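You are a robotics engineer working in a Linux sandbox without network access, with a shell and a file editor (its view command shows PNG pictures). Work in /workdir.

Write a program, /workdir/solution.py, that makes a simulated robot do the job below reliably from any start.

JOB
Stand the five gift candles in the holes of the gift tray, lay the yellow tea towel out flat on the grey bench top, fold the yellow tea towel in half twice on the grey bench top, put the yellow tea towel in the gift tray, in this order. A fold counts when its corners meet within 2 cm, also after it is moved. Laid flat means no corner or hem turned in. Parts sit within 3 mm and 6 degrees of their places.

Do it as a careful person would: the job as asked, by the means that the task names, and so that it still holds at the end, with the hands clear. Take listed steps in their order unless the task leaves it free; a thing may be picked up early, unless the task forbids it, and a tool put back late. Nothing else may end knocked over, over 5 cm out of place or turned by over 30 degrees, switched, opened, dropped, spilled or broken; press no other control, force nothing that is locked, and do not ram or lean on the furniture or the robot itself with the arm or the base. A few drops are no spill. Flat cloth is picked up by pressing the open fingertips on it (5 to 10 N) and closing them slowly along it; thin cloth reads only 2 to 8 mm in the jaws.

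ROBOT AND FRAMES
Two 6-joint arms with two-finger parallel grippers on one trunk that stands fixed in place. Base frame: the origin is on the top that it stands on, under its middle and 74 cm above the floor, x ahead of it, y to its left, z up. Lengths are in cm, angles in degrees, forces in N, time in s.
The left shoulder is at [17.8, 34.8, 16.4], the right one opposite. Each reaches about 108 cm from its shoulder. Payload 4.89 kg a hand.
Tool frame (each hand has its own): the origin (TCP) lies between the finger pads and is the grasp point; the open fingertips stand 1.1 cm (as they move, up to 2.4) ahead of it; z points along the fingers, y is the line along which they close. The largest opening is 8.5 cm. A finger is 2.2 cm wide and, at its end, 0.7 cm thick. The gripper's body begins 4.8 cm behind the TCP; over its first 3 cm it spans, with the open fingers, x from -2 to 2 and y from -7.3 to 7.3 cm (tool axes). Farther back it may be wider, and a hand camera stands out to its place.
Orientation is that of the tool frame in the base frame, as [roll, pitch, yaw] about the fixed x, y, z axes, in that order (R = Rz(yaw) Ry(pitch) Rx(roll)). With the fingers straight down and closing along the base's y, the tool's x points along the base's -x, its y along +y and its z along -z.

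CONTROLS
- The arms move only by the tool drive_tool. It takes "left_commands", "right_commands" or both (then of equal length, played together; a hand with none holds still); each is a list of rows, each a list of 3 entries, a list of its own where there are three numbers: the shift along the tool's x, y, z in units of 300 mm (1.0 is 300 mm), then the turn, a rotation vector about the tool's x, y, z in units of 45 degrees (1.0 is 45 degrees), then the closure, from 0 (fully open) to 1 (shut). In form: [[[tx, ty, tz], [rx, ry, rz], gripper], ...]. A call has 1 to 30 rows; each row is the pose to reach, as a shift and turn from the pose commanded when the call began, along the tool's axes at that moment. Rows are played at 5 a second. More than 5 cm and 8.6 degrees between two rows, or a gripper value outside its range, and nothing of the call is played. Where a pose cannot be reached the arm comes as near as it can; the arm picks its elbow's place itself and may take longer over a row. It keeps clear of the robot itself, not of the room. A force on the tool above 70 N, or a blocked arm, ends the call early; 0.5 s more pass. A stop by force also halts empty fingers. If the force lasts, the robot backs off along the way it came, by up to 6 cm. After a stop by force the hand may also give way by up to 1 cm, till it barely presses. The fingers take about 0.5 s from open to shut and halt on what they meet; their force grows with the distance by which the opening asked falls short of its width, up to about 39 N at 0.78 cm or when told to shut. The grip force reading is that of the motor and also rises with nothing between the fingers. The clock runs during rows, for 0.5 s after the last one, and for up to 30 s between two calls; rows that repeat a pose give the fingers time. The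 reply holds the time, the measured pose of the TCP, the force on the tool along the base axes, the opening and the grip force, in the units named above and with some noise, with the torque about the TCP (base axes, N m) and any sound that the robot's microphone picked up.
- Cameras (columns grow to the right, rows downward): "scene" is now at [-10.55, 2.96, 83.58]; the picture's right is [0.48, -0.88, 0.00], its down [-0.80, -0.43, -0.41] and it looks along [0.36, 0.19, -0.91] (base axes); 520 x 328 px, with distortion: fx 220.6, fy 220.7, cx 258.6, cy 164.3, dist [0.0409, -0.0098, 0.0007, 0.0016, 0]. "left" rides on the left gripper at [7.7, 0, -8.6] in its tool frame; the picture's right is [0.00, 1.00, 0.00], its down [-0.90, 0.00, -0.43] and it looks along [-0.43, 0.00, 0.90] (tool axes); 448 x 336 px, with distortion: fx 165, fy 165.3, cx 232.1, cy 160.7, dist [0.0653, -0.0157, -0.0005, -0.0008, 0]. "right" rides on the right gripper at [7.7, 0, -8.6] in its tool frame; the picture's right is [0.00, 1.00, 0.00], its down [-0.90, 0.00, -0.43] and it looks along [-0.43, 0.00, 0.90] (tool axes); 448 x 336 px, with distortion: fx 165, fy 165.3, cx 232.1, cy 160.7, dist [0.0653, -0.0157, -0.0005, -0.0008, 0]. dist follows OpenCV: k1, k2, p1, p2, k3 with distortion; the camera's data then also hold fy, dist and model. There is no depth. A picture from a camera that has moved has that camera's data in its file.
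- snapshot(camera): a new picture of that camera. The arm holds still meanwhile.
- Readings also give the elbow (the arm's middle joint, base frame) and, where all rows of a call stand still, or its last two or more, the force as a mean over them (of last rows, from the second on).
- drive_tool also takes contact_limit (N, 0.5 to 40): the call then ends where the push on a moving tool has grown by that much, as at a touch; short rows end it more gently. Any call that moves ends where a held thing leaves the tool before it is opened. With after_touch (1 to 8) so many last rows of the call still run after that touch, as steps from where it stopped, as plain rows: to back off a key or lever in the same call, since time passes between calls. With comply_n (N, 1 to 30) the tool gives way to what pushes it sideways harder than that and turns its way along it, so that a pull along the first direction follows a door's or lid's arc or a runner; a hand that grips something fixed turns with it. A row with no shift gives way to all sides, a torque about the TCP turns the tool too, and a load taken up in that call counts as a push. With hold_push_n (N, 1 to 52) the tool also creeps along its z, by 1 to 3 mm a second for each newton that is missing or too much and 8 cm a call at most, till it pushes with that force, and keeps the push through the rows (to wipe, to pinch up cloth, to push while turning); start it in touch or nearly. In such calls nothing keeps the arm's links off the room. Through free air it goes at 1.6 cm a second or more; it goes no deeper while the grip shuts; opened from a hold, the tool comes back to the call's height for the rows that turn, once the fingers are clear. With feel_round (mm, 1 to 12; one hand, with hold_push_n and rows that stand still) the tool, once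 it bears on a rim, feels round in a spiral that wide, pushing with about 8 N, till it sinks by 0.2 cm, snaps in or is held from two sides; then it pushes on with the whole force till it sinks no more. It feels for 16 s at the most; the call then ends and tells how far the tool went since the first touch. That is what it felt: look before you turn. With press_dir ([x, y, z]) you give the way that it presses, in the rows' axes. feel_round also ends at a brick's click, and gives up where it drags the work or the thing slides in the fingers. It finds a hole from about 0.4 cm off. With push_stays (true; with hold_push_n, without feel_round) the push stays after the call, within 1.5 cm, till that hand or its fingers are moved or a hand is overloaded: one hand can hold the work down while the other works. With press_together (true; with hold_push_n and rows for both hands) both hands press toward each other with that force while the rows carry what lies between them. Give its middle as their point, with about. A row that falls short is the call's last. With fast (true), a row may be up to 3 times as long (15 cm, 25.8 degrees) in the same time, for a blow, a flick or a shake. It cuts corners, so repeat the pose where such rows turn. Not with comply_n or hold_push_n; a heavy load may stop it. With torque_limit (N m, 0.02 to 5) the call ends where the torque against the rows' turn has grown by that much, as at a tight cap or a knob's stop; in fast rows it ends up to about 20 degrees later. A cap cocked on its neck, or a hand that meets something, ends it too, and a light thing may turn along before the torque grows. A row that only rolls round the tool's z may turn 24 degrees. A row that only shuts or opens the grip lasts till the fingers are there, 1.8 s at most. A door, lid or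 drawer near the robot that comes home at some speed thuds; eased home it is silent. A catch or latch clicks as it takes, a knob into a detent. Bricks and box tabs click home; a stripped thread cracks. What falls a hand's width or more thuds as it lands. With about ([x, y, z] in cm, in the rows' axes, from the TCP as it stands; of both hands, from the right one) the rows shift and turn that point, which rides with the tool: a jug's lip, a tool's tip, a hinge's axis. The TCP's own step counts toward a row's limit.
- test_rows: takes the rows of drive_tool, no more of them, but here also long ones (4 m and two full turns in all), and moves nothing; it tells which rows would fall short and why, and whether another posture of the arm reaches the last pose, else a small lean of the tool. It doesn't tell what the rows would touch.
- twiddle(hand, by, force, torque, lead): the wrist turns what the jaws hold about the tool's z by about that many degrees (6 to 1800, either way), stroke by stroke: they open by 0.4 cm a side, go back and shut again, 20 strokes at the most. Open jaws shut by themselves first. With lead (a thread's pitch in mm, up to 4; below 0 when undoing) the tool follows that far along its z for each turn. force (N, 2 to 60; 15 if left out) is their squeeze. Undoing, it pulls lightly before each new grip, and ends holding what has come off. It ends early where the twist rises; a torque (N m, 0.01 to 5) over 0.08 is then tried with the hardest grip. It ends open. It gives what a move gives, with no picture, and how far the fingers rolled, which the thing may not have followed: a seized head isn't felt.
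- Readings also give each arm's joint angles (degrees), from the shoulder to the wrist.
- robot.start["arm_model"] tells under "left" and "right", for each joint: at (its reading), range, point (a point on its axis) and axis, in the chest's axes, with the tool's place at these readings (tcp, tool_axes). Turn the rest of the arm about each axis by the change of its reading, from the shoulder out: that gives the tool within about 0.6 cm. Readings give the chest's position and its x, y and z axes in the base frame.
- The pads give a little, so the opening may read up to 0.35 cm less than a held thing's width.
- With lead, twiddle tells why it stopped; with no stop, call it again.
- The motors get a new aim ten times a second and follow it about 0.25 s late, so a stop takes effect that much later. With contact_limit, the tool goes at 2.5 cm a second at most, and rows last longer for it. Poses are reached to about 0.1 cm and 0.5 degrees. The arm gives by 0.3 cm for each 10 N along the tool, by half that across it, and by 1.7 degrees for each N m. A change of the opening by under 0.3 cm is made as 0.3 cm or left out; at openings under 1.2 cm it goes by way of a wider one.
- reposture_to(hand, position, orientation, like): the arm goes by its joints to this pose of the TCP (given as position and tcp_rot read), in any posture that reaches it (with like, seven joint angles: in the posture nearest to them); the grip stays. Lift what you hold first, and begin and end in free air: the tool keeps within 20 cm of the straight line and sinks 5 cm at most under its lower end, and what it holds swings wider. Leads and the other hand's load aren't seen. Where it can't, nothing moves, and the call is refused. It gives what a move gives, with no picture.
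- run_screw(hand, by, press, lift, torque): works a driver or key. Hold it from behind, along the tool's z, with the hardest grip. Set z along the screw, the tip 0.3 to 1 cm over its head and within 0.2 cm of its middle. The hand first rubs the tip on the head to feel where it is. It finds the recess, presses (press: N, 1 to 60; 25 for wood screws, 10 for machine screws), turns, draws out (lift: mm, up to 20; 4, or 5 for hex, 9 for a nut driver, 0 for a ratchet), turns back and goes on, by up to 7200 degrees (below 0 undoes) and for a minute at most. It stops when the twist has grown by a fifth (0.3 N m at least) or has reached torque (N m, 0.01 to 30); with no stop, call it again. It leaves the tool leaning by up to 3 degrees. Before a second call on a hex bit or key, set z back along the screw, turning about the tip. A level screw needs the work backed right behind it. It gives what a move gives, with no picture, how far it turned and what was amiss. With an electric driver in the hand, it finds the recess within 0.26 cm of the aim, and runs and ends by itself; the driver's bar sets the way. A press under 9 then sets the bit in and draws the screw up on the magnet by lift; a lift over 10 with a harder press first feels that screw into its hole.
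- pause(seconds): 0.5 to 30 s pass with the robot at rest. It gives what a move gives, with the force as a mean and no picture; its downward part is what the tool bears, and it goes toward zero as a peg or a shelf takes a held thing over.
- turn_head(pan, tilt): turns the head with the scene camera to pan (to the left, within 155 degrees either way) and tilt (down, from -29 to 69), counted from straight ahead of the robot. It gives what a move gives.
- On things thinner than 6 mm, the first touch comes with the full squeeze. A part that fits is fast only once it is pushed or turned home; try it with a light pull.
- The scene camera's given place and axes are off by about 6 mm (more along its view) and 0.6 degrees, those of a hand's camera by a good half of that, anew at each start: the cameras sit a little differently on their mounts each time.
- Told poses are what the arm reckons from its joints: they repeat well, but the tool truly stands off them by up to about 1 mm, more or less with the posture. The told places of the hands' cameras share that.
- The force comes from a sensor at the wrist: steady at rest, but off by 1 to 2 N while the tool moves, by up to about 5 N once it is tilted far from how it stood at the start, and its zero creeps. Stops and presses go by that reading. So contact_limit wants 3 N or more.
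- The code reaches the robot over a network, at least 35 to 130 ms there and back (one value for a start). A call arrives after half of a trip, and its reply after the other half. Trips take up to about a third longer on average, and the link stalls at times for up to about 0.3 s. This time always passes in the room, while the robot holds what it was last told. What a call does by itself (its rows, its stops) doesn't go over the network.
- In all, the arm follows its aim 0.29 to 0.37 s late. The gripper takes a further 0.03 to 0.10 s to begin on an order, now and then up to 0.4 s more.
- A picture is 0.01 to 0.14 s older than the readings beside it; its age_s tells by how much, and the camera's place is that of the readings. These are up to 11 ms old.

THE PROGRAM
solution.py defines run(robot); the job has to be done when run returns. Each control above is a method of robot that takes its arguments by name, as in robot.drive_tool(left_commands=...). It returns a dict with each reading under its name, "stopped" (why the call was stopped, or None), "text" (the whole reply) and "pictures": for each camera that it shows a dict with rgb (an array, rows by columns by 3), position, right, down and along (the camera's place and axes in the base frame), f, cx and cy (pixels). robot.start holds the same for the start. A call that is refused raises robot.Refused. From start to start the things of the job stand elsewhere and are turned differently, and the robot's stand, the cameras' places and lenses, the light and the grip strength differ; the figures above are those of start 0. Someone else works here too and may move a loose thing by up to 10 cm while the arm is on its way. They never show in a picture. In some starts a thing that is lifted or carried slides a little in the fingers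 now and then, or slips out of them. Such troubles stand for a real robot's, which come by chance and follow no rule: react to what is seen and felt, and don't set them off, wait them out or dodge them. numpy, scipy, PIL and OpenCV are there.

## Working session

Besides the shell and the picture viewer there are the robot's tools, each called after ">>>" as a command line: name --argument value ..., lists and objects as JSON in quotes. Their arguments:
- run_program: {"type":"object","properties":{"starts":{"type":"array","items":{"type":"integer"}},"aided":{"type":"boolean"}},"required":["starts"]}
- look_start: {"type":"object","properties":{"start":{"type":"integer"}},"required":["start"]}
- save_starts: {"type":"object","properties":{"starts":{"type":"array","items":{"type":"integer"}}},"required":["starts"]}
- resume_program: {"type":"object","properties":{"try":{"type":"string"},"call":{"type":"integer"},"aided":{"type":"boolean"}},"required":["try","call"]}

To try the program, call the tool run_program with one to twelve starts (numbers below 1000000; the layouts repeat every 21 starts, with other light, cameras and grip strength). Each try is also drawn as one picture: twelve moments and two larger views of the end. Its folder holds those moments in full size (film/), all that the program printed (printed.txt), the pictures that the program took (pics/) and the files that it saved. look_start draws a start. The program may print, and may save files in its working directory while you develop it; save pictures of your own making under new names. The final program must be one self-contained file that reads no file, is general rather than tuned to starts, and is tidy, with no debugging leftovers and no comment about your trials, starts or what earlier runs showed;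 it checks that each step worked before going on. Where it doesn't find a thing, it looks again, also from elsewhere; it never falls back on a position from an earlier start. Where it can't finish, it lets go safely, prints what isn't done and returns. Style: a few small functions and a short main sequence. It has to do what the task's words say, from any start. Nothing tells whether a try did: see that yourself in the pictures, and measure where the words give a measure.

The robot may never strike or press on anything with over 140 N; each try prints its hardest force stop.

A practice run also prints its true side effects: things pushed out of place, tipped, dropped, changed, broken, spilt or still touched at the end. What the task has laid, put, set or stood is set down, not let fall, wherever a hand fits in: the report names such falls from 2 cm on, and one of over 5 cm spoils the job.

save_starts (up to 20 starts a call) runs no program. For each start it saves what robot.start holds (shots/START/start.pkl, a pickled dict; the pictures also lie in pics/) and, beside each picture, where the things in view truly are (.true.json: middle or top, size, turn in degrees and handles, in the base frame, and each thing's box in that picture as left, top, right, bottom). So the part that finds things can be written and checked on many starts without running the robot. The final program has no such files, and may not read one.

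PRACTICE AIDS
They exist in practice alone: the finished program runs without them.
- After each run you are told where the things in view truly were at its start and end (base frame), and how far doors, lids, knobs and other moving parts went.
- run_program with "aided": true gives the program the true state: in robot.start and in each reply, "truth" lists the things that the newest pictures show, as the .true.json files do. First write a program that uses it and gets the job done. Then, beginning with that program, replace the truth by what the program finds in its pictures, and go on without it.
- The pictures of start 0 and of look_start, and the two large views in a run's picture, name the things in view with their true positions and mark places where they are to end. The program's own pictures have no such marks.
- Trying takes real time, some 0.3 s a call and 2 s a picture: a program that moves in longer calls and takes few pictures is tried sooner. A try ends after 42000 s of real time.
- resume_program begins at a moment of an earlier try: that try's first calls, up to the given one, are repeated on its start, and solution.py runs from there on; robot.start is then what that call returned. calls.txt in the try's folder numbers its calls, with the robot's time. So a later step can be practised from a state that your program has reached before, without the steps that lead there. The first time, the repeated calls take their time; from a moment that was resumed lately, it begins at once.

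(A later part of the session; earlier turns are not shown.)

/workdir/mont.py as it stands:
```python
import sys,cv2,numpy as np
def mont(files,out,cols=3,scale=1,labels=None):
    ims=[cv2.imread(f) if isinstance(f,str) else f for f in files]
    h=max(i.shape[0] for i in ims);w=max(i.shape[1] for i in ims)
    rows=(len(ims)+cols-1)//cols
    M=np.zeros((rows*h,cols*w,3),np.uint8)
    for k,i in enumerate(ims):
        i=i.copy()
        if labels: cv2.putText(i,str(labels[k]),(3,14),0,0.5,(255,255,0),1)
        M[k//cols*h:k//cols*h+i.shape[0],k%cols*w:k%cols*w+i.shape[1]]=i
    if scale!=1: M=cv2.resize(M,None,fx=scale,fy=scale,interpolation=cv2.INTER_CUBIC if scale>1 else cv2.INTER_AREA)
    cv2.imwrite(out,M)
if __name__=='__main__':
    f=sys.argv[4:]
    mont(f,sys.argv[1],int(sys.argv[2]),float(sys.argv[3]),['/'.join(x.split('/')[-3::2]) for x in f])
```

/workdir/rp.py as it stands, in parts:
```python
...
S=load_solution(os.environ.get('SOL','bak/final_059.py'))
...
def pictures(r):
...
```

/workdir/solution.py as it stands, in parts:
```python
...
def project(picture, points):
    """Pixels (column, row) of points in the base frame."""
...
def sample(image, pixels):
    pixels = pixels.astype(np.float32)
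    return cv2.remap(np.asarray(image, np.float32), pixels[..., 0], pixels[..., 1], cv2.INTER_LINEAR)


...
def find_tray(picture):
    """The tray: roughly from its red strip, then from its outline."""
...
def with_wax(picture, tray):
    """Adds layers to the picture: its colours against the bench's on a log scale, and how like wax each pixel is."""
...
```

>>> run_program --starts '[320,321,322,323,324,325,326,327,328,329,330,331]'

```text
start 320: the program ran to its end; ended at 1816 s after 720 calls; force stops 0; side effects: none; picture: runs/084_start320/film.png
truly, at the start (base frame, cm): gift tray middle [33.3, 17.2, 1.5], turned -178.0 degrees; gift candle middle [46.8, 50.5, 1.9], turned -2.0 degrees; gift candle middle [39.4, 40.5, 3.5], turned -92.0 degrees; gift candle middle [33.9, 42.6, 3.5], turned 86.0 degrees; gift candle middle [25.1, 40.6, 3.5], turned 159.0 degrees; yellow tea towel middle [31.8, -11.0, 2.0], its own corners [[21.5, -17.0, 0.1], [27.8, -9.6, 0.1], [29.3, -3.1, 2.0], [48.8, -14.4, 0.1]], 23% lying open; grey bench top top [15.7, -10.4, 0.0], turned -90.0 degrees; gift tray top [36.2, 17.3, 0.5], turned -178.0 degrees; candle board middle [33.9, 42.6, 0.5], turned 86.0 degrees; tealight pack middle [49.2, -46.8, 1.0], turned 93.0 degrees; birthday candle pack middle [41.4, -46.8, 0.9], turned 93.0 degrees
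truly, at the end (base frame, cm): gift tray middle [33.4, 17.2, 1.5], turned -178.0 degrees; gift candle middle [22.3, 4.3, 3.1], turned 87.0 degrees; gift candle middle [21.9, 16.8, 3.1], turned -129.0 degrees; gift candle middle [22.1, 10.6, 3.1], turned 38.0 degrees; gift candle middle [21.4, 29.2, 3.1], turned 99.0 degrees; gift candle middle [21.7, 23.0, 3.1], turned -93.0 degrees; yellow tea towel middle [35.9, 16.8, 0.9], its own corners [[44.4, 5.3, 1.2], [44.3, 5.4, 0.6], [44.6, 5.3, 0.8], [44.9, 5.4, 1.2]], 26% lying open; grey bench top top [15.7, -10.4, 0.0], turned -90.0 degrees; gift tray top [36.3, 17.3, 0.5], turned -178.0 degrees; tealight pack middle [49.2, -46.8, 1.0], turned 93.0 degrees; birthday candle pack middle [41.4, -46.8, 0.9], turned 93.0 degrees; green mailer right inner wall middle [39.5, -58.6, 0.2], turned to 0.0 degrees (shut 90.0, open 0.0); green mailer right wall top middle [39.5, -62.1, 0.2], turned to 0.0 degrees (shut 90.0, open 0.0); matchbox middle [33.8, -46.8, 0.8], turned 93.0 degrees; green mailer right front ear middle [48.6, -66.7, 0.2], turned to -0.0 degrees (shut 90.0, open 0.0); green mailer right outer wall middle [39.5, -65.7, 0.2], turned to -0.0 degrees (shut 90.0, open 0.0)
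truly, parts that move: green mailer right inner wall turns from 90 (shut) to 0 (open) degrees: 0 at the start, 0 to 0 on the way, 0 at the end; green mailer right wall top turns from 90 (shut) to 0 (open) degrees: 0 at the start, 0 to 0 on the way, 0 at the end; green mailer right front ear turns from 90 (shut) to 0 (open) degrees: -0 at the start, -0 to -0 on the way, -0 at the end; green mailer right outer wall turns from 90 (shut) to 0 (open) degrees: -0 at the start, -0 to -0 on the way, -0 at the end; green mailer right back ear turns from 90 (shut) to 0 (open) degrees: 0 at the start, 0 to 0 on the way, 0 at the end; green mailer right lid wing turns from 90 (shut) to 0 (open) degrees: 0 at the start, 0 to 0 on the way, 0 at the end
Spreading the towel anew: stopped in row 19 (left hand): the held thing left the tool; the commanded pose is now the measured one

start 321: the program ran to its end; ended at 1189 s after 472 calls; force stops 0; side effects: none; picture: runs/084_start321/film.png
truly, at the start (base frame, cm): gift tray middle [37.3, 15.5, 1.5], turned 95.0 degrees; gift candle middle [42.9, 35.3, 1.9], turned 177.0 degrees; gift candle middle [42.4, 51.8, 1.9], turned -179.0 degrees; gift candle middle [51.2, 36.0, 1.9], turned 3.0 degrees; gift candle middle [30.2, 35.4, 1.9], turned -180.0 degrees; yellow tea towel middle [29.6, -11.5, 2.3], its own corners [[20.3, -20.0, 0.1], [23.5, -11.5, 0.1], [22.3, -5.9, 0.1], [47.2, -12.1, 0.1]], 23% lying open; grey bench top top [15.7, -10.4, 0.0], turned -90.0 degrees; gift tray top [37.6, 12.6, 0.5], turned 95.0 degrees; tealight pack middle [49.2, -46.8, 1.0], turned 93.0 degrees; birthday candle pack middle [41.4, -46.8, 0.9], turned 93.0 degrees; matchbox middle [33.8, -46.8, 0.8], turned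 93.0 degrees
truly, at the end (base frame, cm): gift tray middle [37.5, 15.7, 1.5], turned 93.0 degrees; gift candle middle [36.8, 27.1, 3.1], turned -40.0 degrees; gift candle middle [42.9, 27.5, 3.1], turned -51.0 degrees; gift candle middle [30.6, 26.9, 3.1], turned 175.0 degrees; gift candle middle [24.4, 26.5, 3.1], turned 53.0 degrees; gift candle middle [49.2, 27.9, 3.1], turned 119.0 degrees; yellow tea towel middle [37.3, 13.1, 0.8], its own corners [[26.2, 3.6, 0.7], [26.4, 3.7, 0.9], [26.0, 4.2, 1.0], [25.9, 4.2, 0.6]], 26% lying open; grey bench top top [15.7, -10.4, 0.0], turned -90.0 degrees; gift tray top [37.6, 12.8, 0.5], turned 93.0 degrees; tealight pack middle [49.2, -46.8, 1.0], turned 93.0 degrees; birthday candle pack middle [41.4, -46.8, 0.9], turned 93.0 degrees; green mailer right inner wall middle [39.5, -58.6, 0.2], turned to 0.0 degrees (shut 90.0, open 0.0); green mailer right wall top middle [39.5, -62.1, 0.2], turned to 0.0 degrees (shut 90.0, open 0.0); matchbox middle [33.8, -46.8, 0.8], turned 93.0 degrees; green mailer right front ear middle [48.6, -66.7, 0.2], turned to -0.0 degrees (shut 90.0, open 0.0); green mailer right outer wall middle [39.5, -65.7, 0.2], turned to -0.0 degrees (shut 90.0, open 0.0)
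truly, parts that move: green mailer right inner wall turns from 90 (shut) to 0 (open) degrees: 0 at the start, 0 to 0 on the way, 0 at the end; green mailer right wall top turns from 90 (shut) to 0 (open) degrees: 0 at the start, 0 to 0 on the way, 0 at the end; green mailer right front ear turns from 90 (shut) to 0 (open) degrees: -0 at the start, -0 to -0 on the way, -0 at the end; green mailer right outer wall turns from 90 (shut) to 0 (open) degrees: -0 at the start, -0 to -0 on the way, -0 at the end; green mailer right back ear turns from 90 (shut) to 0 (open) degrees: 0 at the start, 0 to 0 on the way, 0 at the end; green mailer right lid wing turns from 90 (shut) to 0 (open) degrees: 0 at the start, 0 to 0 on the way, 0 at the end

start 322: the program ran to its end; ended at 1555 s after 635 calls; force stops 0; side effects: none; picture: runs/084_start322/film.png
truly, at the start (base frame, cm): gift tray middle [30.9, 15.0, 1.5], turned 129.0 degrees; gift candle middle [51.8, 48.6, 3.5], turned -171.0 degrees; gift candle middle [43.8, 45.7, 3.5], turned 98.0 degrees; gift candle middle [37.1, 44.7, 3.5], turned 98.0 degrees; gift candle middle [30.4, 43.7, 3.5], turned 98.0 degrees; gift candle middle [19.5, 42.5, 3.0], turned -173.0 degrees; yellow tea towel middle [30.2, -16.4, 2.1], its own corners [[18.7, -20.4, 0.1], [26.0, -14.0, 0.1], [28.5, -10.2, 2.6], [48.0, -25.6, 1.9]], 27% lying open; grey bench top top [15.7, -10.4, 0.0], turned -90.0 degrees; gift tray top [32.8, 12.7, 0.5], turned 129.0 degrees; tealight pack middle [49.2, -46.8, 1.0], turned 93.0 degrees; birthday candle pack middle [41.4, -46.8, 0.9], turned 93.0 degrees; matchbox middle [33.8, -46.8, 0.8], turned 93.0 degrees; green mailer right inner wall middle [39.5, -58.6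, 0.2], turned to 0.0 degrees (shut 90.0, open 0.0); green mailer right front ear middle [48.6, -66.7, 0.2], turned to -0.0 degrees (shut 90.0, open 0.0); candle board middle [37.1, 44.7, 0.5], turned 98.0 degrees
truly, at the end (base frame, cm): gift tray middle [31.3, 14.9, 1.5], turned 129.0 degrees; gift candle middle [28.8, 27.8, 3.1], turned 116.0 degrees; gift candle middle [14.4, 16.0, 3.1], turned 49.0 degrees; gift candle middle [33.6, 31.6, 3.1], turned 73.0 degrees; gift candle middle [24.0, 23.9, 3.1], turned 62.0 degrees; gift candle middle [19.2, 20.0, 3.1], turned 149.0 degrees; yellow tea towel middle [32.7, 12.9, 0.9], its own corners [[28.7, -0.9, 1.2], [29.5, -1.0, 1.3], [28.7, -0.6, 1.7], [28.6, -0.9, 1.0]], 27% lying open; grey bench top top [15.7, -10.4, 0.0], turned -90.0 degrees; gift tray top [33.1, 12.6, 0.5], turned 129.0 degrees; tealight pack middle [49.2, -46.8, 1.0], turned 93.0 degrees; birthday candle pack middle [41.4, -46.8, 0.9], turned 93.0 degrees; green mailer right inner wall middle [39.5, -58.6, 0.2], turned to 0.0 degrees (shut 90.0, open 0.0); green mailer right wall top middle [39.5, -62.1, 0.2], turned to 0.0 degrees (shut 90.0, open 0.0); matchbox middle [33.8, -46.8, 0.8], turned 93.0 degrees; green mailer right front ear middle [48.6, -66.7, 0.2], turned to -0.0 degrees (shut 90.0, open 0.0); green mailer right outer wall middle [39.5, -65.7, 0.2], turned to -0.0 degrees (shut 90.0, open 0.0)
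truly, parts that move: green mailer right inner wall turns from 90 (shut) to 0 (open) degrees: 0 at the start, 0 to 0 on the way, 0 at the end; green mailer right front ear turns from 90 (shut) to 0 (open) degrees: -0 at the start, -0 to -0 on the way, -0 at the end; green mailer right wall top turns from 90 (shut) to 0 (open) degrees: 0 at the start, 0 to 0 on the way, 0 at the end; green mailer right outer wall turns from 90 (shut) to 0 (open) degrees: -0 at the start, -0 to -0 on the way, -0 at the end; green mailer right lid wing turns from 90 (shut) to 0 (open) degrees: 0 at the start, 0 to 0 on the way, 0 at the end; green mailer right back ear turns from 90 (shut) to 0 (open) degrees: 0 at the start, 0 to 0 on the way, 0 at the end
Looking at the candles anew: the candle is not in the fingers
Not done: a candle seems no longer to stand in its hole.

start 323: the program ran to its end; ended at 1202 s after 501 calls; force stops 0; side effects: none; picture: runs/084_start323/film.png
truly, at the start (base frame, cm): gift tray middle [32.8, 16.5, 1.5], turned 13.0 degrees; gift candle middle [50.1, 51.8, 1.9], turned -178.0 degrees; gift candle middle [43.3, 44.2, 3.5], turned 92.0 degrees; gift candle middle [32.6, 36.3, 1.9], turned -172.0 degrees; gift candle middle [33.3, 46.9, 3.5], turned 30.0 degrees; gift candle middle [18.8, 44.8, 3.0], turned 76.0 degrees; yellow tea towel middle [39.0, -12.2, 1.9], its own corners [[27.7, -14.7, 0.1], [35.7, -9.7, 0.1], [36.9, -3.5, 0.1], [51.8, -25.4, 0.1]], 25% lying open; grey bench top top [15.7, -10.3, 0.0], turned -90.0 degrees; gift tray top [29.9, 15.8, 0.5], turned 13.0 degrees; green t-shirt middle [15.6, 69.3, 3.6], its own corners (two of the hem, then the upper outer ends) [[23.6, 69.0, 0.3], [16.1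, 67.1, 0.2], [13.8, 79.3, 0.1], [21.6, 62.2, 0.3]], the middle of its top edge [6.3, 74.7, 0.2], 18% lying open; tealight pack middle [49.2, -46.8, 1.0], turned 93.0 degrees; candle board middle [36.5, 44.0, 0.5], turned 92.0 degrees; birthday candle pack middle [41.4, -46.8, 0.9], turned 93.0 degrees; matchbox middle [33.8, -46.8, 0.8], turned 93.0 degrees
truly, at the end (base frame, cm): gift tray middle [32.8, 16.4, 1.5], turned 13.0 degrees; gift candle middle [41.2, 31.1, 3.1], turned 146.0 degrees; gift candle middle [45.5, 12.9, 3.1], turned 68.0 degrees; gift candle middle [47.0, 7.0, 3.1], turned -168.0 degrees; gift candle middle [42.7, 25.0, 3.1], turned -8.0 degrees; gift candle middle [44.1, 19.1, 3.1], turned 89.0 degrees; yellow tea towel middle [29.8, 15.3, 0.9], its own corners [[40.4, 5.8, 0.8], [40.7, 6.1, 0.7], [40.3, 5.5, 0.6], [40.6, 5.5, 1.4]], 26% lying open; grey bench top top [15.7, -10.3, 0.0], turned -90.0 degrees; gift tray top [30.0, 15.7, 0.5], turned 13.0 degrees; tealight pack middle [49.2, -46.8, 1.0], turned 93.0 degrees; birthday candle pack middle [41.4, -46.8, 0.9], turned 93.0 degrees; green mailer right inner wall middle [39.5, -58.6, 0.2], turned to 0.0 degrees (shut 90.0, open 0.0); green mailer right wall top middle [39.5, -62.1, 0.2], turned to 0.0 degrees (shut 90.0, open 0.0); matchbox middle [33.8, -46.8, 0.8], turned 93.0 degrees; green mailer right front ear middle [48.6, -66.7, 0.2], turned to -0.0 degrees (shut 90.0, open 0.0); green mailer right outer wall middle [39.5, -65.7, 0.2], turned to -0.0 degrees (shut 90.0, open 0.0)
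truly, parts that move: green mailer right inner wall turns from 90 (shut) to 0 (open) degrees: 0 at the start, 0 to 0 on the way, 0 at the end; green mailer right wall top turns from 90 (shut) to 0 (open) degrees: 0 at the start, 0 to 0 on the way, 0 at the end; green mailer right front ear turns from 90 (shut) to 0 (open) degrees: -0 at the start, -0 to -0 on the way, -0 at the end; green mailer right outer wall turns from 90 (shut) to 0 (open) degrees: -0 at the start, -0 to -0 on the way, -0 at the end; green mailer right lid wing turns from 90 (shut) to 0 (open) degrees: 0 at the start, 0 to 0 on the way, 0 at the end; green mailer right back ear turns from 90 (shut) to 0 (open) degrees: 0 at the start, 0 to 0 on the way, 0 at the end
Looking at the candles anew: stopped in row 5 (left hand): the held thing left the tool; the commanded pose is now the measured one

start 324: the program ran to its end; ended at 1069 s after 494 calls; force stops 0; side effects: none; picture: runs/084_start324/film.png
truly, at the start (base frame, cm): gift tray middle [33.4, 17.9, 1.5], turned 13.0 degrees; gift candle middle [38.5, 52.5, 1.9], turned 4.0 degrees; gift candle middle [41.4, 38.8, 3.1], turned 169.0 degrees; gift candle middle [28.2, 37.3, 1.9], turned -177.0 degrees; gift candle middle [30.1, 46.8, 3.5], turned 93.0 degrees; gift candle middle [22.8, 53.2, 1.9], turned -8.0 degrees; yellow tea towel middle [33.7, -16.8, 2.0], its own corners [[23.5, -23.9, 0.1], [28.8, -15.7, 0.1], [29.3, -8.9, 0.8], [51.0, -20.7, 0.1]], 23% lying open; grey bench top top [15.7, -10.4, 0.0], turned -90.0 degrees; gift tray top [30.6, 17.2, 0.5], turned 13.0 degrees; green t-shirt middle [15.7, 69.3, 3.6], its own corners (two of the hem, then the upper outer ends) [[23.6, 69.0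, 0.3], [16.1, 67.1, 0.2], [13.8, 79.3, 0.1], [21.6, 62.2, 0.3]], the middle of its top edge [6.3, 74.6, 0.2], 18% lying open; tealight pack middle [49.2, -46.8, 1.0], turned 93.0 degrees; candle board middle [35.5, 44.2, 0.5], turned 90.0 degrees; birthday candle pack middle [41.4, -46.8, 0.9], turned 93.0 degrees
truly, at the end (base frame, cm): gift tray middle [34.1, 18.7, 1.5], turned 11.0 degrees; gift candle middle [46.6, 14.9, 3.1], turned -131.0 degrees; gift candle middle [45.5, 20.9, 3.1], turned 79.0 degrees; gift candle middle [34.3, 18.0, 2.4], turned -90.0 degrees; gift candle middle [44.3, 27.0, 3.1], turned 55.0 degrees; gift candle middle [47.7, 8.7, 3.1], turned -119.0 degrees; yellow tea towel middle [33.7, -16.8, 2.0], its own corners [[23.5, -23.9, 0.1], [28.8, -15.7, 0.1], [29.3, -8.9, 0.8], [51.0, -20.7, 0.1]], 23% lying open; grey bench top top [15.7, -10.4, 0.0], turned -90.0 degrees; gift tray top [31.3, 18.1, 0.5], turned 11.0 degrees; tealight pack middle [49.2, -46.8, 1.0], turned 93.0 degrees; birthday candle pack middle [41.4, -46.8, 0.9], turned 93.0 degrees; green mailer right inner wall middle [39.5, -58.6, 0.2], turned to 0.0 degrees (shut 90.0, open 0.0); matchbox middle [33.8, -46.8, 0.8], turned 93.0 degrees; green mailer right wall top middle [39.5, -62.1, 0.2], turned to 0.0 degrees (shut 90.0, open 0.0); candle board middle [35.5, 44.2, 0.5], turned 90.0 degrees; green mailer right front ear middle [48.6, -66.7, 0.2], turned to -0.0 degrees (shut 90.0, open 0.0)
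truly, parts that move: green mailer right inner wall turns from 90 (shut) to 0 (open) degrees: 0 at the start, 0 to 0 on the way, 0 at the end; green mailer right wall top turns from 90 (shut) to 0 (open) degrees: 0 at the start, 0 to 0 on the way, 0 at the end; green mailer right front ear turns from 90 (shut) to 0 (open) degrees: -0 at the start, -0 to -0 on the way, -0 at the end; green mailer right outer wall turns from 90 (shut) to 0 (open) degrees: -0 at the start, -0 to -0 on the way, -0 at the end; green mailer front wall turns from 90 (shut) to 0 (open) degrees: 0 at the start, 0 to 0 on the way, 0 at the end; green mailer right lid wing turns from 90 (shut) to 0 (open) degrees: 0 at the start, 0 to 0 on the way, 0 at the end; green mailer back wall turns from 90 (shut) to 0 (open) degrees: -0 at the start, -0 to -0 on the way, -0 at the end
Looking at the candles anew: the way to the candle is blocked
Looking at the candles anew: the way to the candle is blocked
Looking at the candles anew: the way to the candle is blocked
Looking at the candles anew: the way to the candle is blocked
Looking at the candles anew: the way to the candle is blocked
Looking at the candles anew: the way to the candle is blocked
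Looking at the candles anew: the candle is not in the fingers
Looking at the candles anew: the candle is not where it seemed to be
Looking at the candles anew: the candle is not where it seemed to be
Looking at the candles anew: the candle is not where it seemed to be
Looking at the candles anew: the candle is not where it seemed to be
Looking at the candles anew: the candle is not where it seemed to be
Looking at the candles anew: the candle is not where it seemed to be
Looking at the candles anew: the candle is not where it seemed to be
Looking at the candles anew: the candle is not where it seemed to be
Looking at the candles anew: the candle is not where it seemed to be
Looking at the candles anew: the candle is not where it seemed to be
Not done: stand the candles in the tray; spread and fold the towel and lay it in the tray. Reason: not all candles stand in their holes

start 325: the program ran to its end; ended at 1065 s after 429 calls; force stops 0; side effects: none; picture: runs/084_start325/film.png
truly, at the start (base frame, cm): gift tray middle [26.8, 16.3, 1.5], turned 12.0 degrees; gift candle middle [48.6, 44.0, 3.5], turned 86.0 degrees; gift candle middle [41.8, 52.4, 1.9], turned -7.0 degrees; gift candle middle [37.2, 38.1, 3.0], turned -165.0 degrees; gift candle middle [30.1, 42.2, 3.5], turned -142.0 degrees; gift candle middle [17.5, 56.4, 1.9], turned -115.0 degrees; yellow tea towel middle [40.4, -10.0, 2.1], its own corners [[28.6, -13.4, 0.1], [36.1, -7.0, 0.1], [37.3, -2.3, 0.1], [55.2, -20.2, 0.1]], 25% lying open; grey bench top top [15.7, -10.4, 0.0], turned -90.0 degrees; gift tray top [23.9, 15.7, 0.5], turned 12.0 degrees; green t-shirt middle [15.7, 69.3, 3.6], its own corners (two of the hem, then the upper outer ends) [[23.6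, 69.0, 0.3], [16.1, 67.1, 0.2], [13.8, 79.3, 0.1], [21.6, 62.2, 0.3]], the middle of its top edge [6.3, 74.6, 0.2], 18% lying open; candle board middle [35.0, 44.9, 0.5], turned 86.0 degrees
truly, at the end (base frame, cm): gift tray middle [26.8, 16.3, 1.5], turned 12.0 degrees; gift candle middle [36.8, 24.7, 3.1], turned 62.0 degrees; gift candle middle [38.1, 18.6, 3.1], turned -15.0 degrees; gift candle middle [40.6, 6.5, 3.1], turned -98.0 degrees; gift candle middle [39.3, 12.7, 3.1], turned -166.0 degrees; gift candle middle [35.5, 30.9, 3.1], turned 154.0 degrees; yellow tea towel middle [23.8, 15.5, 0.9], its own corners [[34.4, 5.4, 0.8], [34.6, 5.6, 0.9], [34.0, 6.2, 1.1], [34.0, 5.6, 0.6]], 27% lying open; grey bench top top [15.7, -10.4, 0.0], turned -90.0 degrees; gift tray top [23.9, 15.7, 0.5], turned 12.0 degrees; tealight pack middle [49.2, -46.8, 1.0], turned 93.0 degrees; birthday candle pack middle [41.4, -46.8, 0.9], turned 93.0 degrees; green mailer right inner wall middle [39.5, -58.6, 0.2], turned to 0.0 degrees (shut 90.0, open 0.0); green mailer right wall top middle [39.5, -62.1, 0.2], turned to 0.0 degrees (shut 90.0, open 0.0); matchbox middle [33.8, -46.8, 0.8], turned 93.0 degrees; green mailer right front ear middle [48.6, -66.7, 0.2], turned to -0.0 degrees (shut 90.0, open 0.0); green mailer right outer wall middle [39.5, -65.7, 0.2], turned to -0.0 degrees (shut 90.0, open 0.0)
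truly, parts that move: green mailer right inner wall turns from 90 (shut) to 0 (open) degrees: 0 at the start, 0 to 0 on the way, 0 at the end; green mailer right wall top turns from 90 (shut) to 0 (open) degrees: 0 at the start, 0 to 0 on the way, 0 at the end; green mailer right front ear turns from 90 (shut) to 0 (open) degrees: -0 at the start, -0 to -0 on the way, -0 at the end; green mailer right outer wall turns from 90 (shut) to 0 (open) degrees: -0 at the start, -0 to -0 on the way, -0 at the end; green mailer right lid wing turns from 90 (shut) to 0 (open) degrees: 0 at the start, 0 to 0 on the way, 0 at the end; green mailer right back ear turns from 90 (shut) to 0 (open) degrees: 0 at the start, 0 to 0 on the way, 0 at the end

start 326: the program ran to its end; ended at 930 s after 371 calls; force stops 0; side effects: none; picture: runs/084_start326/film.png
truly, at the start (base frame, cm): gift tray middle [35.2, 17.5, 1.5], turned 10.0 degrees; gift candle middle [48.9, 43.3, 3.5], turned 82.0 degrees; gift candle middle [42.2, 44.2, 3.5], turned 82.0 degrees; gift candle middle [35.4, 45.2, 3.5], turned 82.0 degrees; gift candle middle [28.7, 46.2, 3.5], turned 82.0 degrees; gift candle middle [20.3, 48.5, 3.5], turned -130.0 degrees; yellow tea towel middle [39.7, -8.3, 2.2], its own corners [[28.4, -13.7, 0.1], [34.9, -6.3, 0.1], [38.4, -4.2, 3.4], [53.6, -9.2, 0.1]], 20% lying open; grey bench top top [15.7, -10.4, 0.0], turned -90.0 degrees; gift tray top [32.3, 17.0, 0.5], turned 10.0 degrees; green t-shirt middle [15.7, 69.3, 3.6], its own corners (two of the hem, then the upper outer ends) [[23.6, 69.0, 0.3], [16.1, 67.1, 0.2], [13.8, 79.3, 0.1], [21.6, 62.2, 0.3]], the middle of its top edge [6.3, 74.6, 0.2], 18% lying open; tealight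 pack middle [49.2, -46.8, 1.0], turned 93.0 degrees
truly, at the end (base frame, cm): gift tray middle [35.5, 17.6, 1.5], turned 10.0 degrees; gift candle middle [45.7, 25.7, 3.1], turned 58.0 degrees; gift candle middle [48.0, 13.5, 3.1], turned 58.0 degrees; gift candle middle [46.8, 19.6, 3.1], turned 58.0 degrees; gift candle middle [44.7, 31.8, 3.1], turned 34.0 degrees; gift candle middle [49.0, 7.5, 3.1], turned 27.0 degrees; yellow tea towel middle [32.5, 16.6, 0.9], its own corners [[42.7, 6.2, 0.8], [43.1, 6.5, 0.8], [42.3, 6.2, 1.0], [42.7, 6.4, 0.6]], 26% lying open; grey bench top top [15.7, -10.4, 0.0], turned -90.0 degrees; gift tray top [32.7, 17.1, 0.5], turned 10.0 degrees; tealight pack middle [49.2, -46.8, 1.0], turned 93.0 degrees; birthday candle pack middle [41.4, -46.8, 0.9], turned 93.0 degrees; green mailer right inner wall middle [39.5, -58.6, 0.2], turned to 0.0 degrees (shut 90.0, open 0.0); green mailer right wall top middle [39.5, -62.1, 0.2], turned to 0.0 degrees (shut 90.0, open 0.0); matchbox middle [33.8, -46.8, 0.8], turned 93.0 degrees; green mailer right front ear middle [48.6, -66.7, 0.2], turned to -0.0 degrees (shut 90.0, open 0.0); green mailer right outer wall middle [39.5, -65.7, 0.2], turned to -0.0 degrees (shut 90.0, open 0.0)
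truly, parts that move: green mailer right inner wall turns from 90 (shut) to 0 (open) degrees: 0 at the start, 0 to 0 on the way, 0 at the end; green mailer right wall top turns from 90 (shut) to 0 (open) degrees: 0 at the start, 0 to 0 on the way, 0 at the end; green mailer right front ear turns from 90 (shut) to 0 (open) degrees: -0 at the start, -0 to -0 on the way, -0 at the end; green mailer right outer wall turns from 90 (shut) to 0 (open) degrees: -0 at the start, -0 to -0 on the way, -0 at the end; green mailer right lid wing turns from 90 (shut) to 0 (open) degrees: 0 at the start, 0 to 0 on the way, 0 at the end; green mailer right back ear turns from 90 (shut) to 0 (open) degrees: 0 at the start, 0 to 0 on the way, 0 at the end

start 327: the program ran to its end; ended at 1512 s after 620 calls; force stops 0; side effects: none; picture: runs/084_start327/film.png
truly, at the start (base frame, cm): gift tray middle [31.1, 16.7, 1.5], turned 110.0 degrees; gift candle middle [48.6, 44.9, 3.5], turned 90.0 degrees; gift candle middle [41.8, 44.9, 3.5], turned 90.0 degrees; gift candle middle [35.0, 44.8, 3.5], turned 90.0 degrees; gift candle middle [27.7, 36.9, 1.9], turned -178.0 degrees; gift candle middle [17.5, 47.2, 3.1], turned -131.0 degrees; yellow tea towel middle [34.3, -16.0, 1.7], its own corners [[23.4, -21.2, 0.1], [29.2, -14.3, 0.1], [32.0, 0.5, 0.2], [52.7, -23.8, 0.1]], 30% lying open; grey bench top top [15.7, -10.3, 0.0], turned -90.0 degrees; gift tray top [32.1, 14.0, 0.5], turned 110.0 degrees; tealight pack middle [49.2, -46.8, 1.0], turned 93.0 degrees; green t-shirt middle [15.6, 69.3, 3.6], its own corners (two of the hem, then the upper outer ends) [[23.6, 69.0, 0.3], [16.1, 67.1, 0.2], [13.8, 79.3, 0.1], [21.6, 62.2, 0.3]],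 the middle of its top edge [6.3, 74.7, 0.2], 18% lying open; birthday candle pack middle [41.4, -46.8, 0.9], turned 93.0 degrees; candle board middle [35.0, 44.8, 0.5], turned 90.0 degrees
truly, at the end (base frame, cm): gift tray middle [31.4, 16.8, 1.5], turned 109.0 degrees; gift candle middle [33.5, 29.6, 3.1], turned 8.0 degrees; gift candle middle [27.7, 27.7, 3.1], turned 28.0 degrees; gift candle middle [39.4, 31.7, 3.1], turned 65.0 degrees; gift candle middle [21.8, 25.7, 3.1], turned -16.0 degrees; gift candle middle [15.8, 23.7, 3.1], turned -151.0 degrees; yellow tea towel middle [31.9, 14.4, 0.9], its own corners [[23.9, 2.8, 1.4], [23.0, 3.3, 0.6], [23.2, 2.7, 0.8], [23.8, 2.5, 1.3]], 26% lying open; grey bench top top [15.7, -10.3, 0.0], turned -90.0 degrees; gift tray top [32.3, 14.1, 0.5], turned 109.0 degrees; tealight pack middle [49.2, -46.8, 1.0], turned 93.0 degrees; birthday candle pack middle [41.4, -46.8, 0.9], turned 93.0 degrees; green mailer right inner wall middle [39.5, -58.6, 0.2], turned to 0.0 degrees (shut 90.0, open 0.0); green mailer right wall top middle [39.5, -62.1, 0.2], turned to 0.0 degrees (shut 90.0, open 0.0); matchbox middle [33.8, -46.8, 0.8], turned 93.0 degrees; green mailer right front ear middle [48.6, -66.7, 0.2], turned to -0.0 degrees (shut 90.0, open 0.0); green mailer right outer wall middle [39.5, -65.7, 0.2], turned to -0.0 degrees (shut 90.0, open 0.0)
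truly, parts that move: green mailer right inner wall turns from 90 (shut) to 0 (open) degrees: 0 at the start, 0 to 0 on the way, 0 at the end; green mailer right wall top turns from 90 (shut) to 0 (open) degrees: 0 at the start, 0 to 0 on the way, 0 at the end; green mailer right front ear turns from 90 (shut) to 0 (open) degrees: -0 at the start, -0 to -0 on the way, -0 at the end; green mailer right outer wall turns from 90 (shut) to 0 (open) degrees: -0 at the start, -0 to -0 on the way, -0 at the end; green mailer right back ear turns from 90 (shut) to 0 (open) degrees: 0 at the start, 0 to 0 on the way, 0 at the end; green mailer right lid wing turns from 90 (shut) to 0 (open) degrees: 0 at the start, 0 to 0 on the way, 0 at the end
Looking at the candles anew: a pose is out of reach
Looking at the candles anew: a pose is out of reach
Looking at the candles anew: a pose is out of reach

start 328: the program ran to its end; ended at 922 s after 378 calls; force stops 0; side effects: none; picture: runs/084_start328/film.png
truly, at the start (base frame, cm): gift tray middle [33.1, 18.2, 1.5], turned 107.0 degrees; gift candle middle [50.0, 41.5, 3.5], turned -55.0 degrees; gift candle middle [41.6, 52.8, 1.9], turned 1.0 degrees; gift candle middle [35.5, 44.2, 3.5], turned 90.0 degrees; gift candle middle [28.7, 44.2, 3.5], turned 90.0 degrees; gift candle middle [17.3, 51.8, 1.9], turned 27.0 degrees; yellow tea towel middle [35.2, -13.9, 1.9], its own corners [[23.8, -19.1, 0.1], [30.4, -12.2, 0.1], [30.7, -6.3, 0.1], [53.3, -19.6, 0.1]], 26% lying open; grey bench top top [15.7, -10.4, 0.0], turned -90.0 degrees; gift tray top [34.0, 15.4, 0.5], turned 107.0 degrees; green t-shirt middle [15.7, 69.3, 3.6], its own corners (two of the hem, then the upper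 outer ends) [[23.6, 69.0, 0.3], [16.1, 67.1, 0.2], [13.8, 79.3, 0.1], [21.6, 62.2, 0.3]], the middle of its top edge [6.3, 74.6, 0.2], 18% lying open; candle board middle [35.5, 44.2, 0.5], turned 90.0 degrees; tealight pack middle [49.2, -46.8, 1.0], turned 93.0 degrees; birthday candle pack middle [41.4, -46.8, 0.9], turned 93.0 degrees
truly, at the end (base frame, cm): gift tray middle [33.2, 18.3, 1.5], turned 107.0 degrees; gift candle middle [36.0, 31.1, 3.1], turned -140.0 degrees; gift candle middle [24.0, 27.6, 3.1], turned -20.0 degrees; gift candle middle [41.9, 32.8, 3.1], turned 77.0 degrees; gift candle middle [30.0, 29.3, 3.1], turned 18.0 degrees; gift candle middle [18.0, 25.9, 3.1], turned 5.0 degrees; yellow tea towel middle [33.7, 15.8, 0.9], its own corners [[24.3, 4.7, 0.8], [25.0, 4.4, 0.9], [24.7, 4.7, 1.0], [24.3, 4.8, 0.6]], 26% lying open; grey bench top top [15.7, -10.4, 0.0], turned -90.0 degrees; gift tray top [34.0, 15.5, 0.5], turned 107.0 degrees; tealight pack middle [49.2, -46.8, 1.0], turned 93.0 degrees; birthday candle pack middle [41.4, -46.8, 0.9], turned 93.0 degrees; green mailer right inner wall middle [39.5, -58.6, 0.2], turned to 0.0 degrees (shut 90.0, open 0.0); green mailer right wall top middle [39.5, -62.1, 0.2], turned to 0.0 degrees (shut 90.0, open 0.0); matchbox middle [33.8, -46.8, 0.8], turned 93.0 degrees; green mailer right front ear middle [48.6, -66.7, 0.2], turned to -0.0 degrees (shut 90.0, open 0.0); green mailer right outer wall middle [39.5, -65.7, 0.2], turned to -0.0 degrees (shut 90.0, open 0.0)
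truly, parts that move: green mailer right inner wall turns from 90 (shut) to 0 (open) degrees: 0 at the start, 0 to 0 on the way, 0 at the end; green mailer right wall top turns from 90 (shut) to 0 (open) degrees: 0 at the start, 0 to 0 on the way, 0 at the end; green mailer right front ear turns from 90 (shut) to 0 (open) degrees: -0 at the start, -0 to -0 on the way, -0 at the end; green mailer right outer wall turns from 90 (shut) to 0 (open) degrees: -0 at the start, -0 to -0 on the way, -0 at the end; green mailer right lid wing turns from 90 (shut) to 0 (open) degrees: 0 at the start, 0 to 0 on the way, 0 at the end; green mailer right back ear turns from 90 (shut) to 0 (open) degrees: 0 at the start, 0 to 0 on the way, 0 at the end

start 329: the program ran to its end; ended at 963 s after 390 calls; force stops 0; side effects: none; picture: runs/084_start329/film.png
truly, at the start (base frame, cm): gift tray middle [34.6, 19.3, 1.5], turned 88.0 degrees; gift candle middle [45.5, 45.5, 3.5], turned 93.0 degrees; gift candle middle [38.7, 45.1, 3.5], turned 93.0 degrees; gift candle middle [31.9, 44.8, 3.5], turned 93.0 degrees; gift candle middle [22.2, 41.2, 3.5], turned 132.0 degrees; yellow tea towel middle [33.3, -10.8, 1.9], its own corners [[23.7, -18.2, 0.1], [28.9, -9.4, 0.1], [28.8, 2.5, 2.8], [49.8, -11.5, 0.1]], 23% lying open; grey bench top top [15.7, -10.4, 0.0], turned -90.0 degrees; gift tray top [34.5, 16.4, 0.5], turned 88.0 degrees; candle board middle [31.9, 44.8, 0.5], turned 93.0 degrees
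truly, at the end (base frame, cm): gift tray middle [34.7, 19.3, 1.5], turned 88.0 degrees; gift candle middle [35.2, 30.8, 3.1], turned 153.0 degrees; gift candle middle [41.4, 30.5, 3.1], turned 131.0 degrees; gift candle middle [29.0, 30.9, 3.1], turned 12.0 degrees; gift candle middle [22.8, 31.2, 3.1], turned 95.0 degrees; gift candle middle [47.6, 30.3, 3.1], turned -111.0 degrees; yellow tea towel middle [34.4, 16.9, 0.8], its own corners [[22.4, 9.0, 1.1], [22.2, 9.6, 0.6], [22.2, 9.1, 0.8], [22.3, 8.9, 0.9]], 26% lying open; grey bench top top [15.7, -10.4, 0.0], turned -90.0 degrees; gift tray top [34.6, 16.4, 0.5], turned 88.0 degrees; tealight pack middle [49.2, -46.8, 1.0], turned 93.0 degrees; birthday candle pack middle [41.4, -46.8, 0.9], turned 93.0 degrees; green mailer right inner wall middle [39.5, -58.6, 0.2], turned to 0.0 degrees (shut 90.0, open 0.0); green mailer right wall top middle [39.5, -62.1, 0.2], turned to 0.0 degrees (shut 90.0, open 0.0); matchbox middle [33.8, -46.8, 0.8], turned 93.0 degrees; green mailer right front ear middle [48.6, -66.7, 0.2], turned to -0.0 degrees (shut 90.0, open 0.0); green mailer right outer wall middle [39.5, -65.7, 0.2], turned to -0.0 degrees (shut 90.0, open 0.0)
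truly, parts that move: green mailer right inner wall turns from 90 (shut) to 0 (open) degrees: 0 at the start, 0 to 0 on the way, 0 at the end; green mailer right wall top turns from 90 (shut) to 0 (open) degrees: 0 at the start, 0 to 0 on the way, 0 at the end; green mailer right front ear turns from 90 (shut) to 0 (open) degrees: -0 at the start, -0 to -0 on the way, -0 at the end; green mailer right outer wall turns from 90 (shut) to 0 (open) degrees: -0 at the start, -0 to -0 on the way, -0 at the end; green mailer right lid wing turns from 90 (shut) to 0 (open) degrees: 0 at the start, 0 to 0 on the way, 0 at the end; green mailer right back ear turns from 90 (shut) to 0 (open) degrees: 0 at the start, 0 to 0 on the way, 0 at the end

start 330: the program ran to its end; ended at 1583 s after 613 calls; force stops 0; side effects: none; picture: runs/084_start330/film.png
truly, at the start (base frame, cm): gift tray middle [32.8, 16.5, 1.5], turned 78.0 degrees; gift candle middle [52.8, 47.4, 2.6], turned 155.0 degrees; gift candle middle [44.1, 47.9, 3.5], turned -168.0 degrees; gift candle middle [32.9, 47.8, 3.5], turned 102.0 degrees; gift candle middle [20.0, 42.9, 3.5], turned -81.0 degrees; gift candle middle [19.4, 53.1, 1.9], turned 7.0 degrees; yellow tea towel middle [31.7, -9.8, 2.1], its own corners [[21.9, -17.9, 0.1], [27.2, -9.5, 0.1], [27.1, -4.6, 0.1], [46.6, -15.7, 0.1]], 23% lying open; grey bench top top [15.7, -10.4, 0.0], turned -90.0 degrees; gift tray top [32.1, 13.6, 0.5], turned 78.0 degrees; green t-shirt middle [15.7, 69.3, 3.6], its own corners (two of the hem, then the upper outer ends) [[23.6, 69.0, 0.3], [16.1, 67.1, 0.2], [13.8, 79.3, 0.1], [21.6, 62.2, 0.3]], the middle of its top edge [6.3, 74.6, 0.2], 18% lying open; candle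 board middle [32.9, 47.8, 0.5], turned 102.0 degrees; tealight pack middle [49.2, -46.8, 1.0], turned 93.0 degrees; birthday candle pack middle [41.4, -46.8, 0.9], turned 93.0 degrees; matchbox middle [33.8, -46.8, 0.8], turned 93.0 degrees
truly, at the end (base frame, cm): gift tray middle [33.2, 16.4, 1.5], turned 76.0 degrees; gift candle middle [48.0, 24.6, 3.1], turned 117.0 degrees; gift candle middle [36.0, 27.6, 3.1], turned -134.0 degrees; gift candle middle [42.0, 26.1, 3.1], turned 124.0 degrees; gift candle middle [24.0, 30.5, 3.1], turned -117.0 degrees; gift candle middle [29.9, 29.1, 3.1], turned 63.0 degrees; yellow tea towel middle [32.2, 14.4, 0.8], its own corners [[18.8, 8.7, 0.8], [19.0, 8.6, 1.0], [18.9, 9.0, 1.1], [18.6, 9.3, 0.6]], 26% lying open; grey bench top top [15.7, -10.4, 0.0], turned -90.0 degrees; gift tray top [32.5, 13.6, 0.5], turned 76.0 degrees; tealight pack middle [49.2, -46.8, 1.0], turned 93.0 degrees; birthday candle pack middle [41.4, -46.8, 0.9], turned 93.0 degrees; green mailer right inner wall middle [39.5, -58.6, 0.2], turned to 0.0 degrees (shut 90.0, open 0.0); green mailer right wall top middle [39.5, -62.1, 0.2], turned to 0.0 degrees (shut 90.0, open 0.0); matchbox middle [33.8, -46.8, 0.8], turned 93.0 degrees; green mailer right front ear middle [48.6, -66.7, 0.2], turned to -0.0 degrees (shut 90.0, open 0.0); green mailer right outer wall middle [39.5, -65.7, 0.2], turned to -0.0 degrees (shut 90.0, open 0.0)
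truly, parts that move: green mailer right inner wall turns from 90 (shut) to 0 (open) degrees: 0 at the start, 0 to 0 on the way, 0 at the end; green mailer right front ear turns from 90 (shut) to 0 (open) degrees: -0 at the start, -0 to -0 on the way, -0 at the end; green mailer right outer wall turns from 90 (shut) to 0 (open) degrees: -0 at the start, -0 to -0 on the way, -0 at the end; green mailer right back ear turns from 90 (shut) to 0 (open) degrees: 0 at the start, 0 to 0 on the way, 0 at the end; green mailer right wall top turns from 90 (shut) to 0 (open) degrees: 0 at the start, 0 to 0 on the way, 0 at the end; green mailer right lid wing turns from 90 (shut) to 0 (open) degrees: 0 at the start, 0 to 0 on the way, 0 at the end

start 331: the program ran to its end; ended at 957 s after 381 calls; force stops 0; side effects: none; picture: runs/084_start331/film.png
truly, at the start (base frame, cm): gift tray middle [29.6, 17.6, 1.5], turned 80.0 degrees; gift candle middle [50.3, 44.1, 3.5], turned 22.0 degrees; gift candle middle [44.7, 47.3, 3.5], turned 88.0 degrees; gift candle middle [39.0, 47.5, 3.5], turned -55.0 degrees; gift candle middle [31.5, 44.7, 3.5], turned -26.0 degrees; gift candle middle [24.7, 39.6, 2.6], turned 20.0 degrees; yellow tea towel middle [32.0, -9.2, 2.0], its own corners [[20.8, -14.7, 0.1], [27.3, -7.3, 0.1], [31.5, -3.3, 1.7], [49.4, -15.4, 0.1]], 25% lying open; grey bench top top [15.7, -10.3, 0.0], turned -90.0 degrees; gift tray top [29.1, 14.7, 0.5], turned 80.0 degrees; green t-shirt middle [15.6, 69.3, 3.6], its own corners (two of the hem, then the upper outer ends) [[23.6, 69.0, 0.3], [16.1, 67.1, 0.2], [13.8, 79.3, 0.1], [21.6, 62.2, 0.3]], the middle of its top edge [6.3, 74.7, 0.2], 18% lying open; candle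 board middle [37.9, 47.5, 0.5], turned 88.0 degrees
truly, at the end (base frame, cm): gift tray middle [30.0, 17.7, 1.5], turned 80.0 degrees; gift candle middle [44.2, 26.7, 3.1], turned -2.0 degrees; gift candle middle [32.0, 29.0, 3.1], turned -8.0 degrees; gift candle middle [38.1, 27.9, 3.1], turned -19.0 degrees; gift candle middle [25.9, 30.1, 3.1], turned -86.0 degrees; gift candle middle [19.8, 31.2, 3.1], turned -27.0 degrees; yellow tea towel middle [29.2, 15.2, 0.9], its own corners [[16.1, 9.1, 0.8], [16.3, 8.7, 0.9], [16.1, 9.4, 1.0], [16.1, 9.1, 0.6]], 26% lying open; grey bench top top [15.7, -10.3, 0.0], turned -90.0 degrees; gift tray top [29.4, 14.8, 0.5], turned 80.0 degrees; tealight pack middle [49.2, -46.8, 1.0], turned 93.0 degrees; birthday candle pack middle [41.4, -46.8, 0.9], turned 93.0 degrees; green mailer right inner wall middle [39.5, -58.6, 0.2], turned to 0.0 degrees (shut 90.0, open 0.0); green mailer right wall top middle [39.5, -62.1, 0.2], turned to 0.0 degrees (shut 90.0, open 0.0); matchbox middle [33.8, -46.8, 0.8], turned 93.0 degrees; green mailer right front ear middle [48.6, -66.7, 0.2], turned to -0.0 degrees (shut 90.0, open 0.0); green mailer right outer wall middle [39.5, -65.7, 0.2], turned to -0.0 degrees (shut 90.0, open 0.0)
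truly, parts that move: green mailer right inner wall turns from 90 (shut) to 0 (open) degrees: 0 at the start, 0 to 0 on the way, 0 at the end; green mailer right wall top turns from 90 (shut) to 0 (open) degrees: 0 at the start, 0 to 0 on the way, 0 at the end; green mailer right front ear turns from 90 (shut) to 0 (open) degrees: -0 at the start, -0 to -0 on the way, -0 at the end; green mailer right outer wall turns from 90 (shut) to 0 (open) degrees: -0 at the start, -0 to -0 on the way, -0 at the end; green mailer right lid wing turns from 90 (shut) to 0 (open) degrees: 0 at the start, 0 to 0 on the way, 0 at the end; green mailer right back ear turns from 90 (shut) to 0 (open) degrees: 0 at the start, 0 to 0 on the way, 0 at the end
```

```bash
cd /workdir; cat > m84.py <<'EOF'
import numpy as np,itertools
D={320:((33.4,17.2,-178),[(22.3,4.3),(21.9,16.8),(22.1,10.6),(21.4,29.2),(21.7,23.0)],[[44.4,5.3,1.2],[44.3,5.4,0.6],[44.6,5.3,0.8],[44.9,5.4,1.2]]),
321:((37.5,15.7,93),[(36.8,27.1),(42.9,27.5),(30.6,26.9),(24.4,26.5),(49.2,27.9)],[[26.2,3.6,0.7],[26.4,3.7,0.9],[26.0,4.2,1.0],[25.9,4.2,0.6]]),
322:((31.3,14.9,129),[(28.8,27.8),(14.4,16.0),(33.6,31.6),(24.0,23.9),(19.2,20.0)],[[28.7,-0.9,1.2],[29.5,-1.0,1.3],[28.7,-0.6,1.7],[28.6,-0.9,1.0]]),
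323:((32.8,16.4,13),[(41.2,31.1),(45.5,12.9),(47.0,7.0),(42.7,25.0),(44.1,19.1)],[[40.4,5.8,0.8],[40.7,6.1,0.7],[40.3,5.5,0.6],[40.6,5.5,1.4]]),
325:((26.8,16.3,12),[(36.8,24.7),(38.1,18.6),(40.6,6.5),(39.3,12.7),(35.5,30.9)],[[34.4,5.4,0.8],[34.6,5.6,0.9],[34.0,6.2,1.1],[34.0,5.6,0.6]]),
326:((35.5,17.6,10),[(45.7,25.7),(48.0,13.5),(46.8,19.6),(44.7,31.8),(49.0,7.5)],[[42.7,6.2,0.8],[43.1,6.5,0.8],[42.3,6.2,1.0],[42.7,6.4,0.6]]),
327:((31.4,16.8,109),[(33.5,29.6),(27.7,27.7),(39.4,31.7),(21.8,25.7),(15.8,23.7)],[[23.9,2.8,1.4],[23.0,3.3,0.6],[23.2,2.7,0.8],[23.8,2.5,1.3]]),
328:((33.2,18.3,107),[(36.0,31.1),(24.0,27.6),(41.9,32.8),(30.0,29.3),(18.0,25.9)],[[24.3,4.7,0.8],[25.0,4.4,0.9],[24.7,4.7,1.0],[24.3,4.8,0.6]]),
329:((34.7,19.3,88),[(35.2,30.8),(41.4,30.5),(29.0,30.9),(22.8,31.2),(47.6,30.3)],[[22.4,9.0,1.1],[22.2,9.6,0.6],[22.2,9.1,0.8],[22.3,8.9,0.9]]),
330:((33.2,16.4,76),[(48.0,24.6),(36.0,27.6),(42.0,26.1),(24.0,30.5),(29.9,29.1)],[[18.8,8.7,0.8],[19.0,8.6,1.0],[18.9,9.0,1.1],[18.6,9.3,0.6]]),
331:((30.0,17.7,80),[(44.2,26.7),(32.0,29.0),(38.1,27.9),(25.9,30.1),(19.8,31.2)],[[16.1,9.1,0.8],[16.3,8.7,0.9],[16.1,9.4,1.0],[16.1,9.1,0.6]])}
EOF
sed -n '/^for k,/,$p' m77.py >> m84.py; python3 m84.py; cmp solution.py bak/final_084.py
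cat > sl.py <<'EOF'
from rp import *
np.set_printoptions(precision=2,suppress=True,linewidth=200)
ps=pictures('runs/084_start322')[-3:]
tray=S.find_tray(ps[0]); P=[S.with_wax(q,tray) for q in ps]
print(tray.middle,tray.yaw)
for h in tray.holes:
    rings=np.r_[h[:2],5.7]+np.multiply.outer((1.3,2.5),S.RING)
    top,around=np.stack([S.sample(p['layers'][...,2],S.project(p,rings)) for p in P[::2]],1)
    rim=(np.median(top,axis=1,keepdims=True)-around).max(0)
    print(h,np.quantile(top,.25,axis=1),np.quantile(rim,.1))
ims=[p['rgb'][:,:,::-1].copy() for p in ps]+[cv2.cvtColor((np.clip(p['layers'][...,3],0,1)*255).astype(np.uint8),cv2.COLOR_GRAY2BGR) for p in P]
mont(ims,'v/a.png',3,1.2,[str(i) for i in range(6)])
EOF
SOL=bak/final_084.py python3 sl.py
```

```text
320 candle off 0.11 spread 0.85
321 candle off 0.1 spread 0.77
322 candle off 0.09 spread 0.98
323 candle off 0.16 spread 0.93
325 candle off 0.1 spread 0.94
326 candle off 0.09 spread 0.88
327 candle off 0.15 spread 1.33
328 candle off 0.12 spread 0.86
329 candle off 0.14 spread 0.81
330 candle off 0.08 spread 0.9
331 candle off 0.1 spread 0.73
[31.4  14.88] 128.96940963745118
[33.81 31.62  2.  ] [0.66 0.87] 1.2477634
[28.99 27.72  2.  ] [0.75 0.81] 1.1921294
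[24.17 23.82  2.  ] [0.79 0.81] 1.1920395
[19.35 19.92  2.  ] [0.78 0.85] 1.1826298
[14.53 16.03  2.  ] [0.78 0.  ] 0.8734696
```

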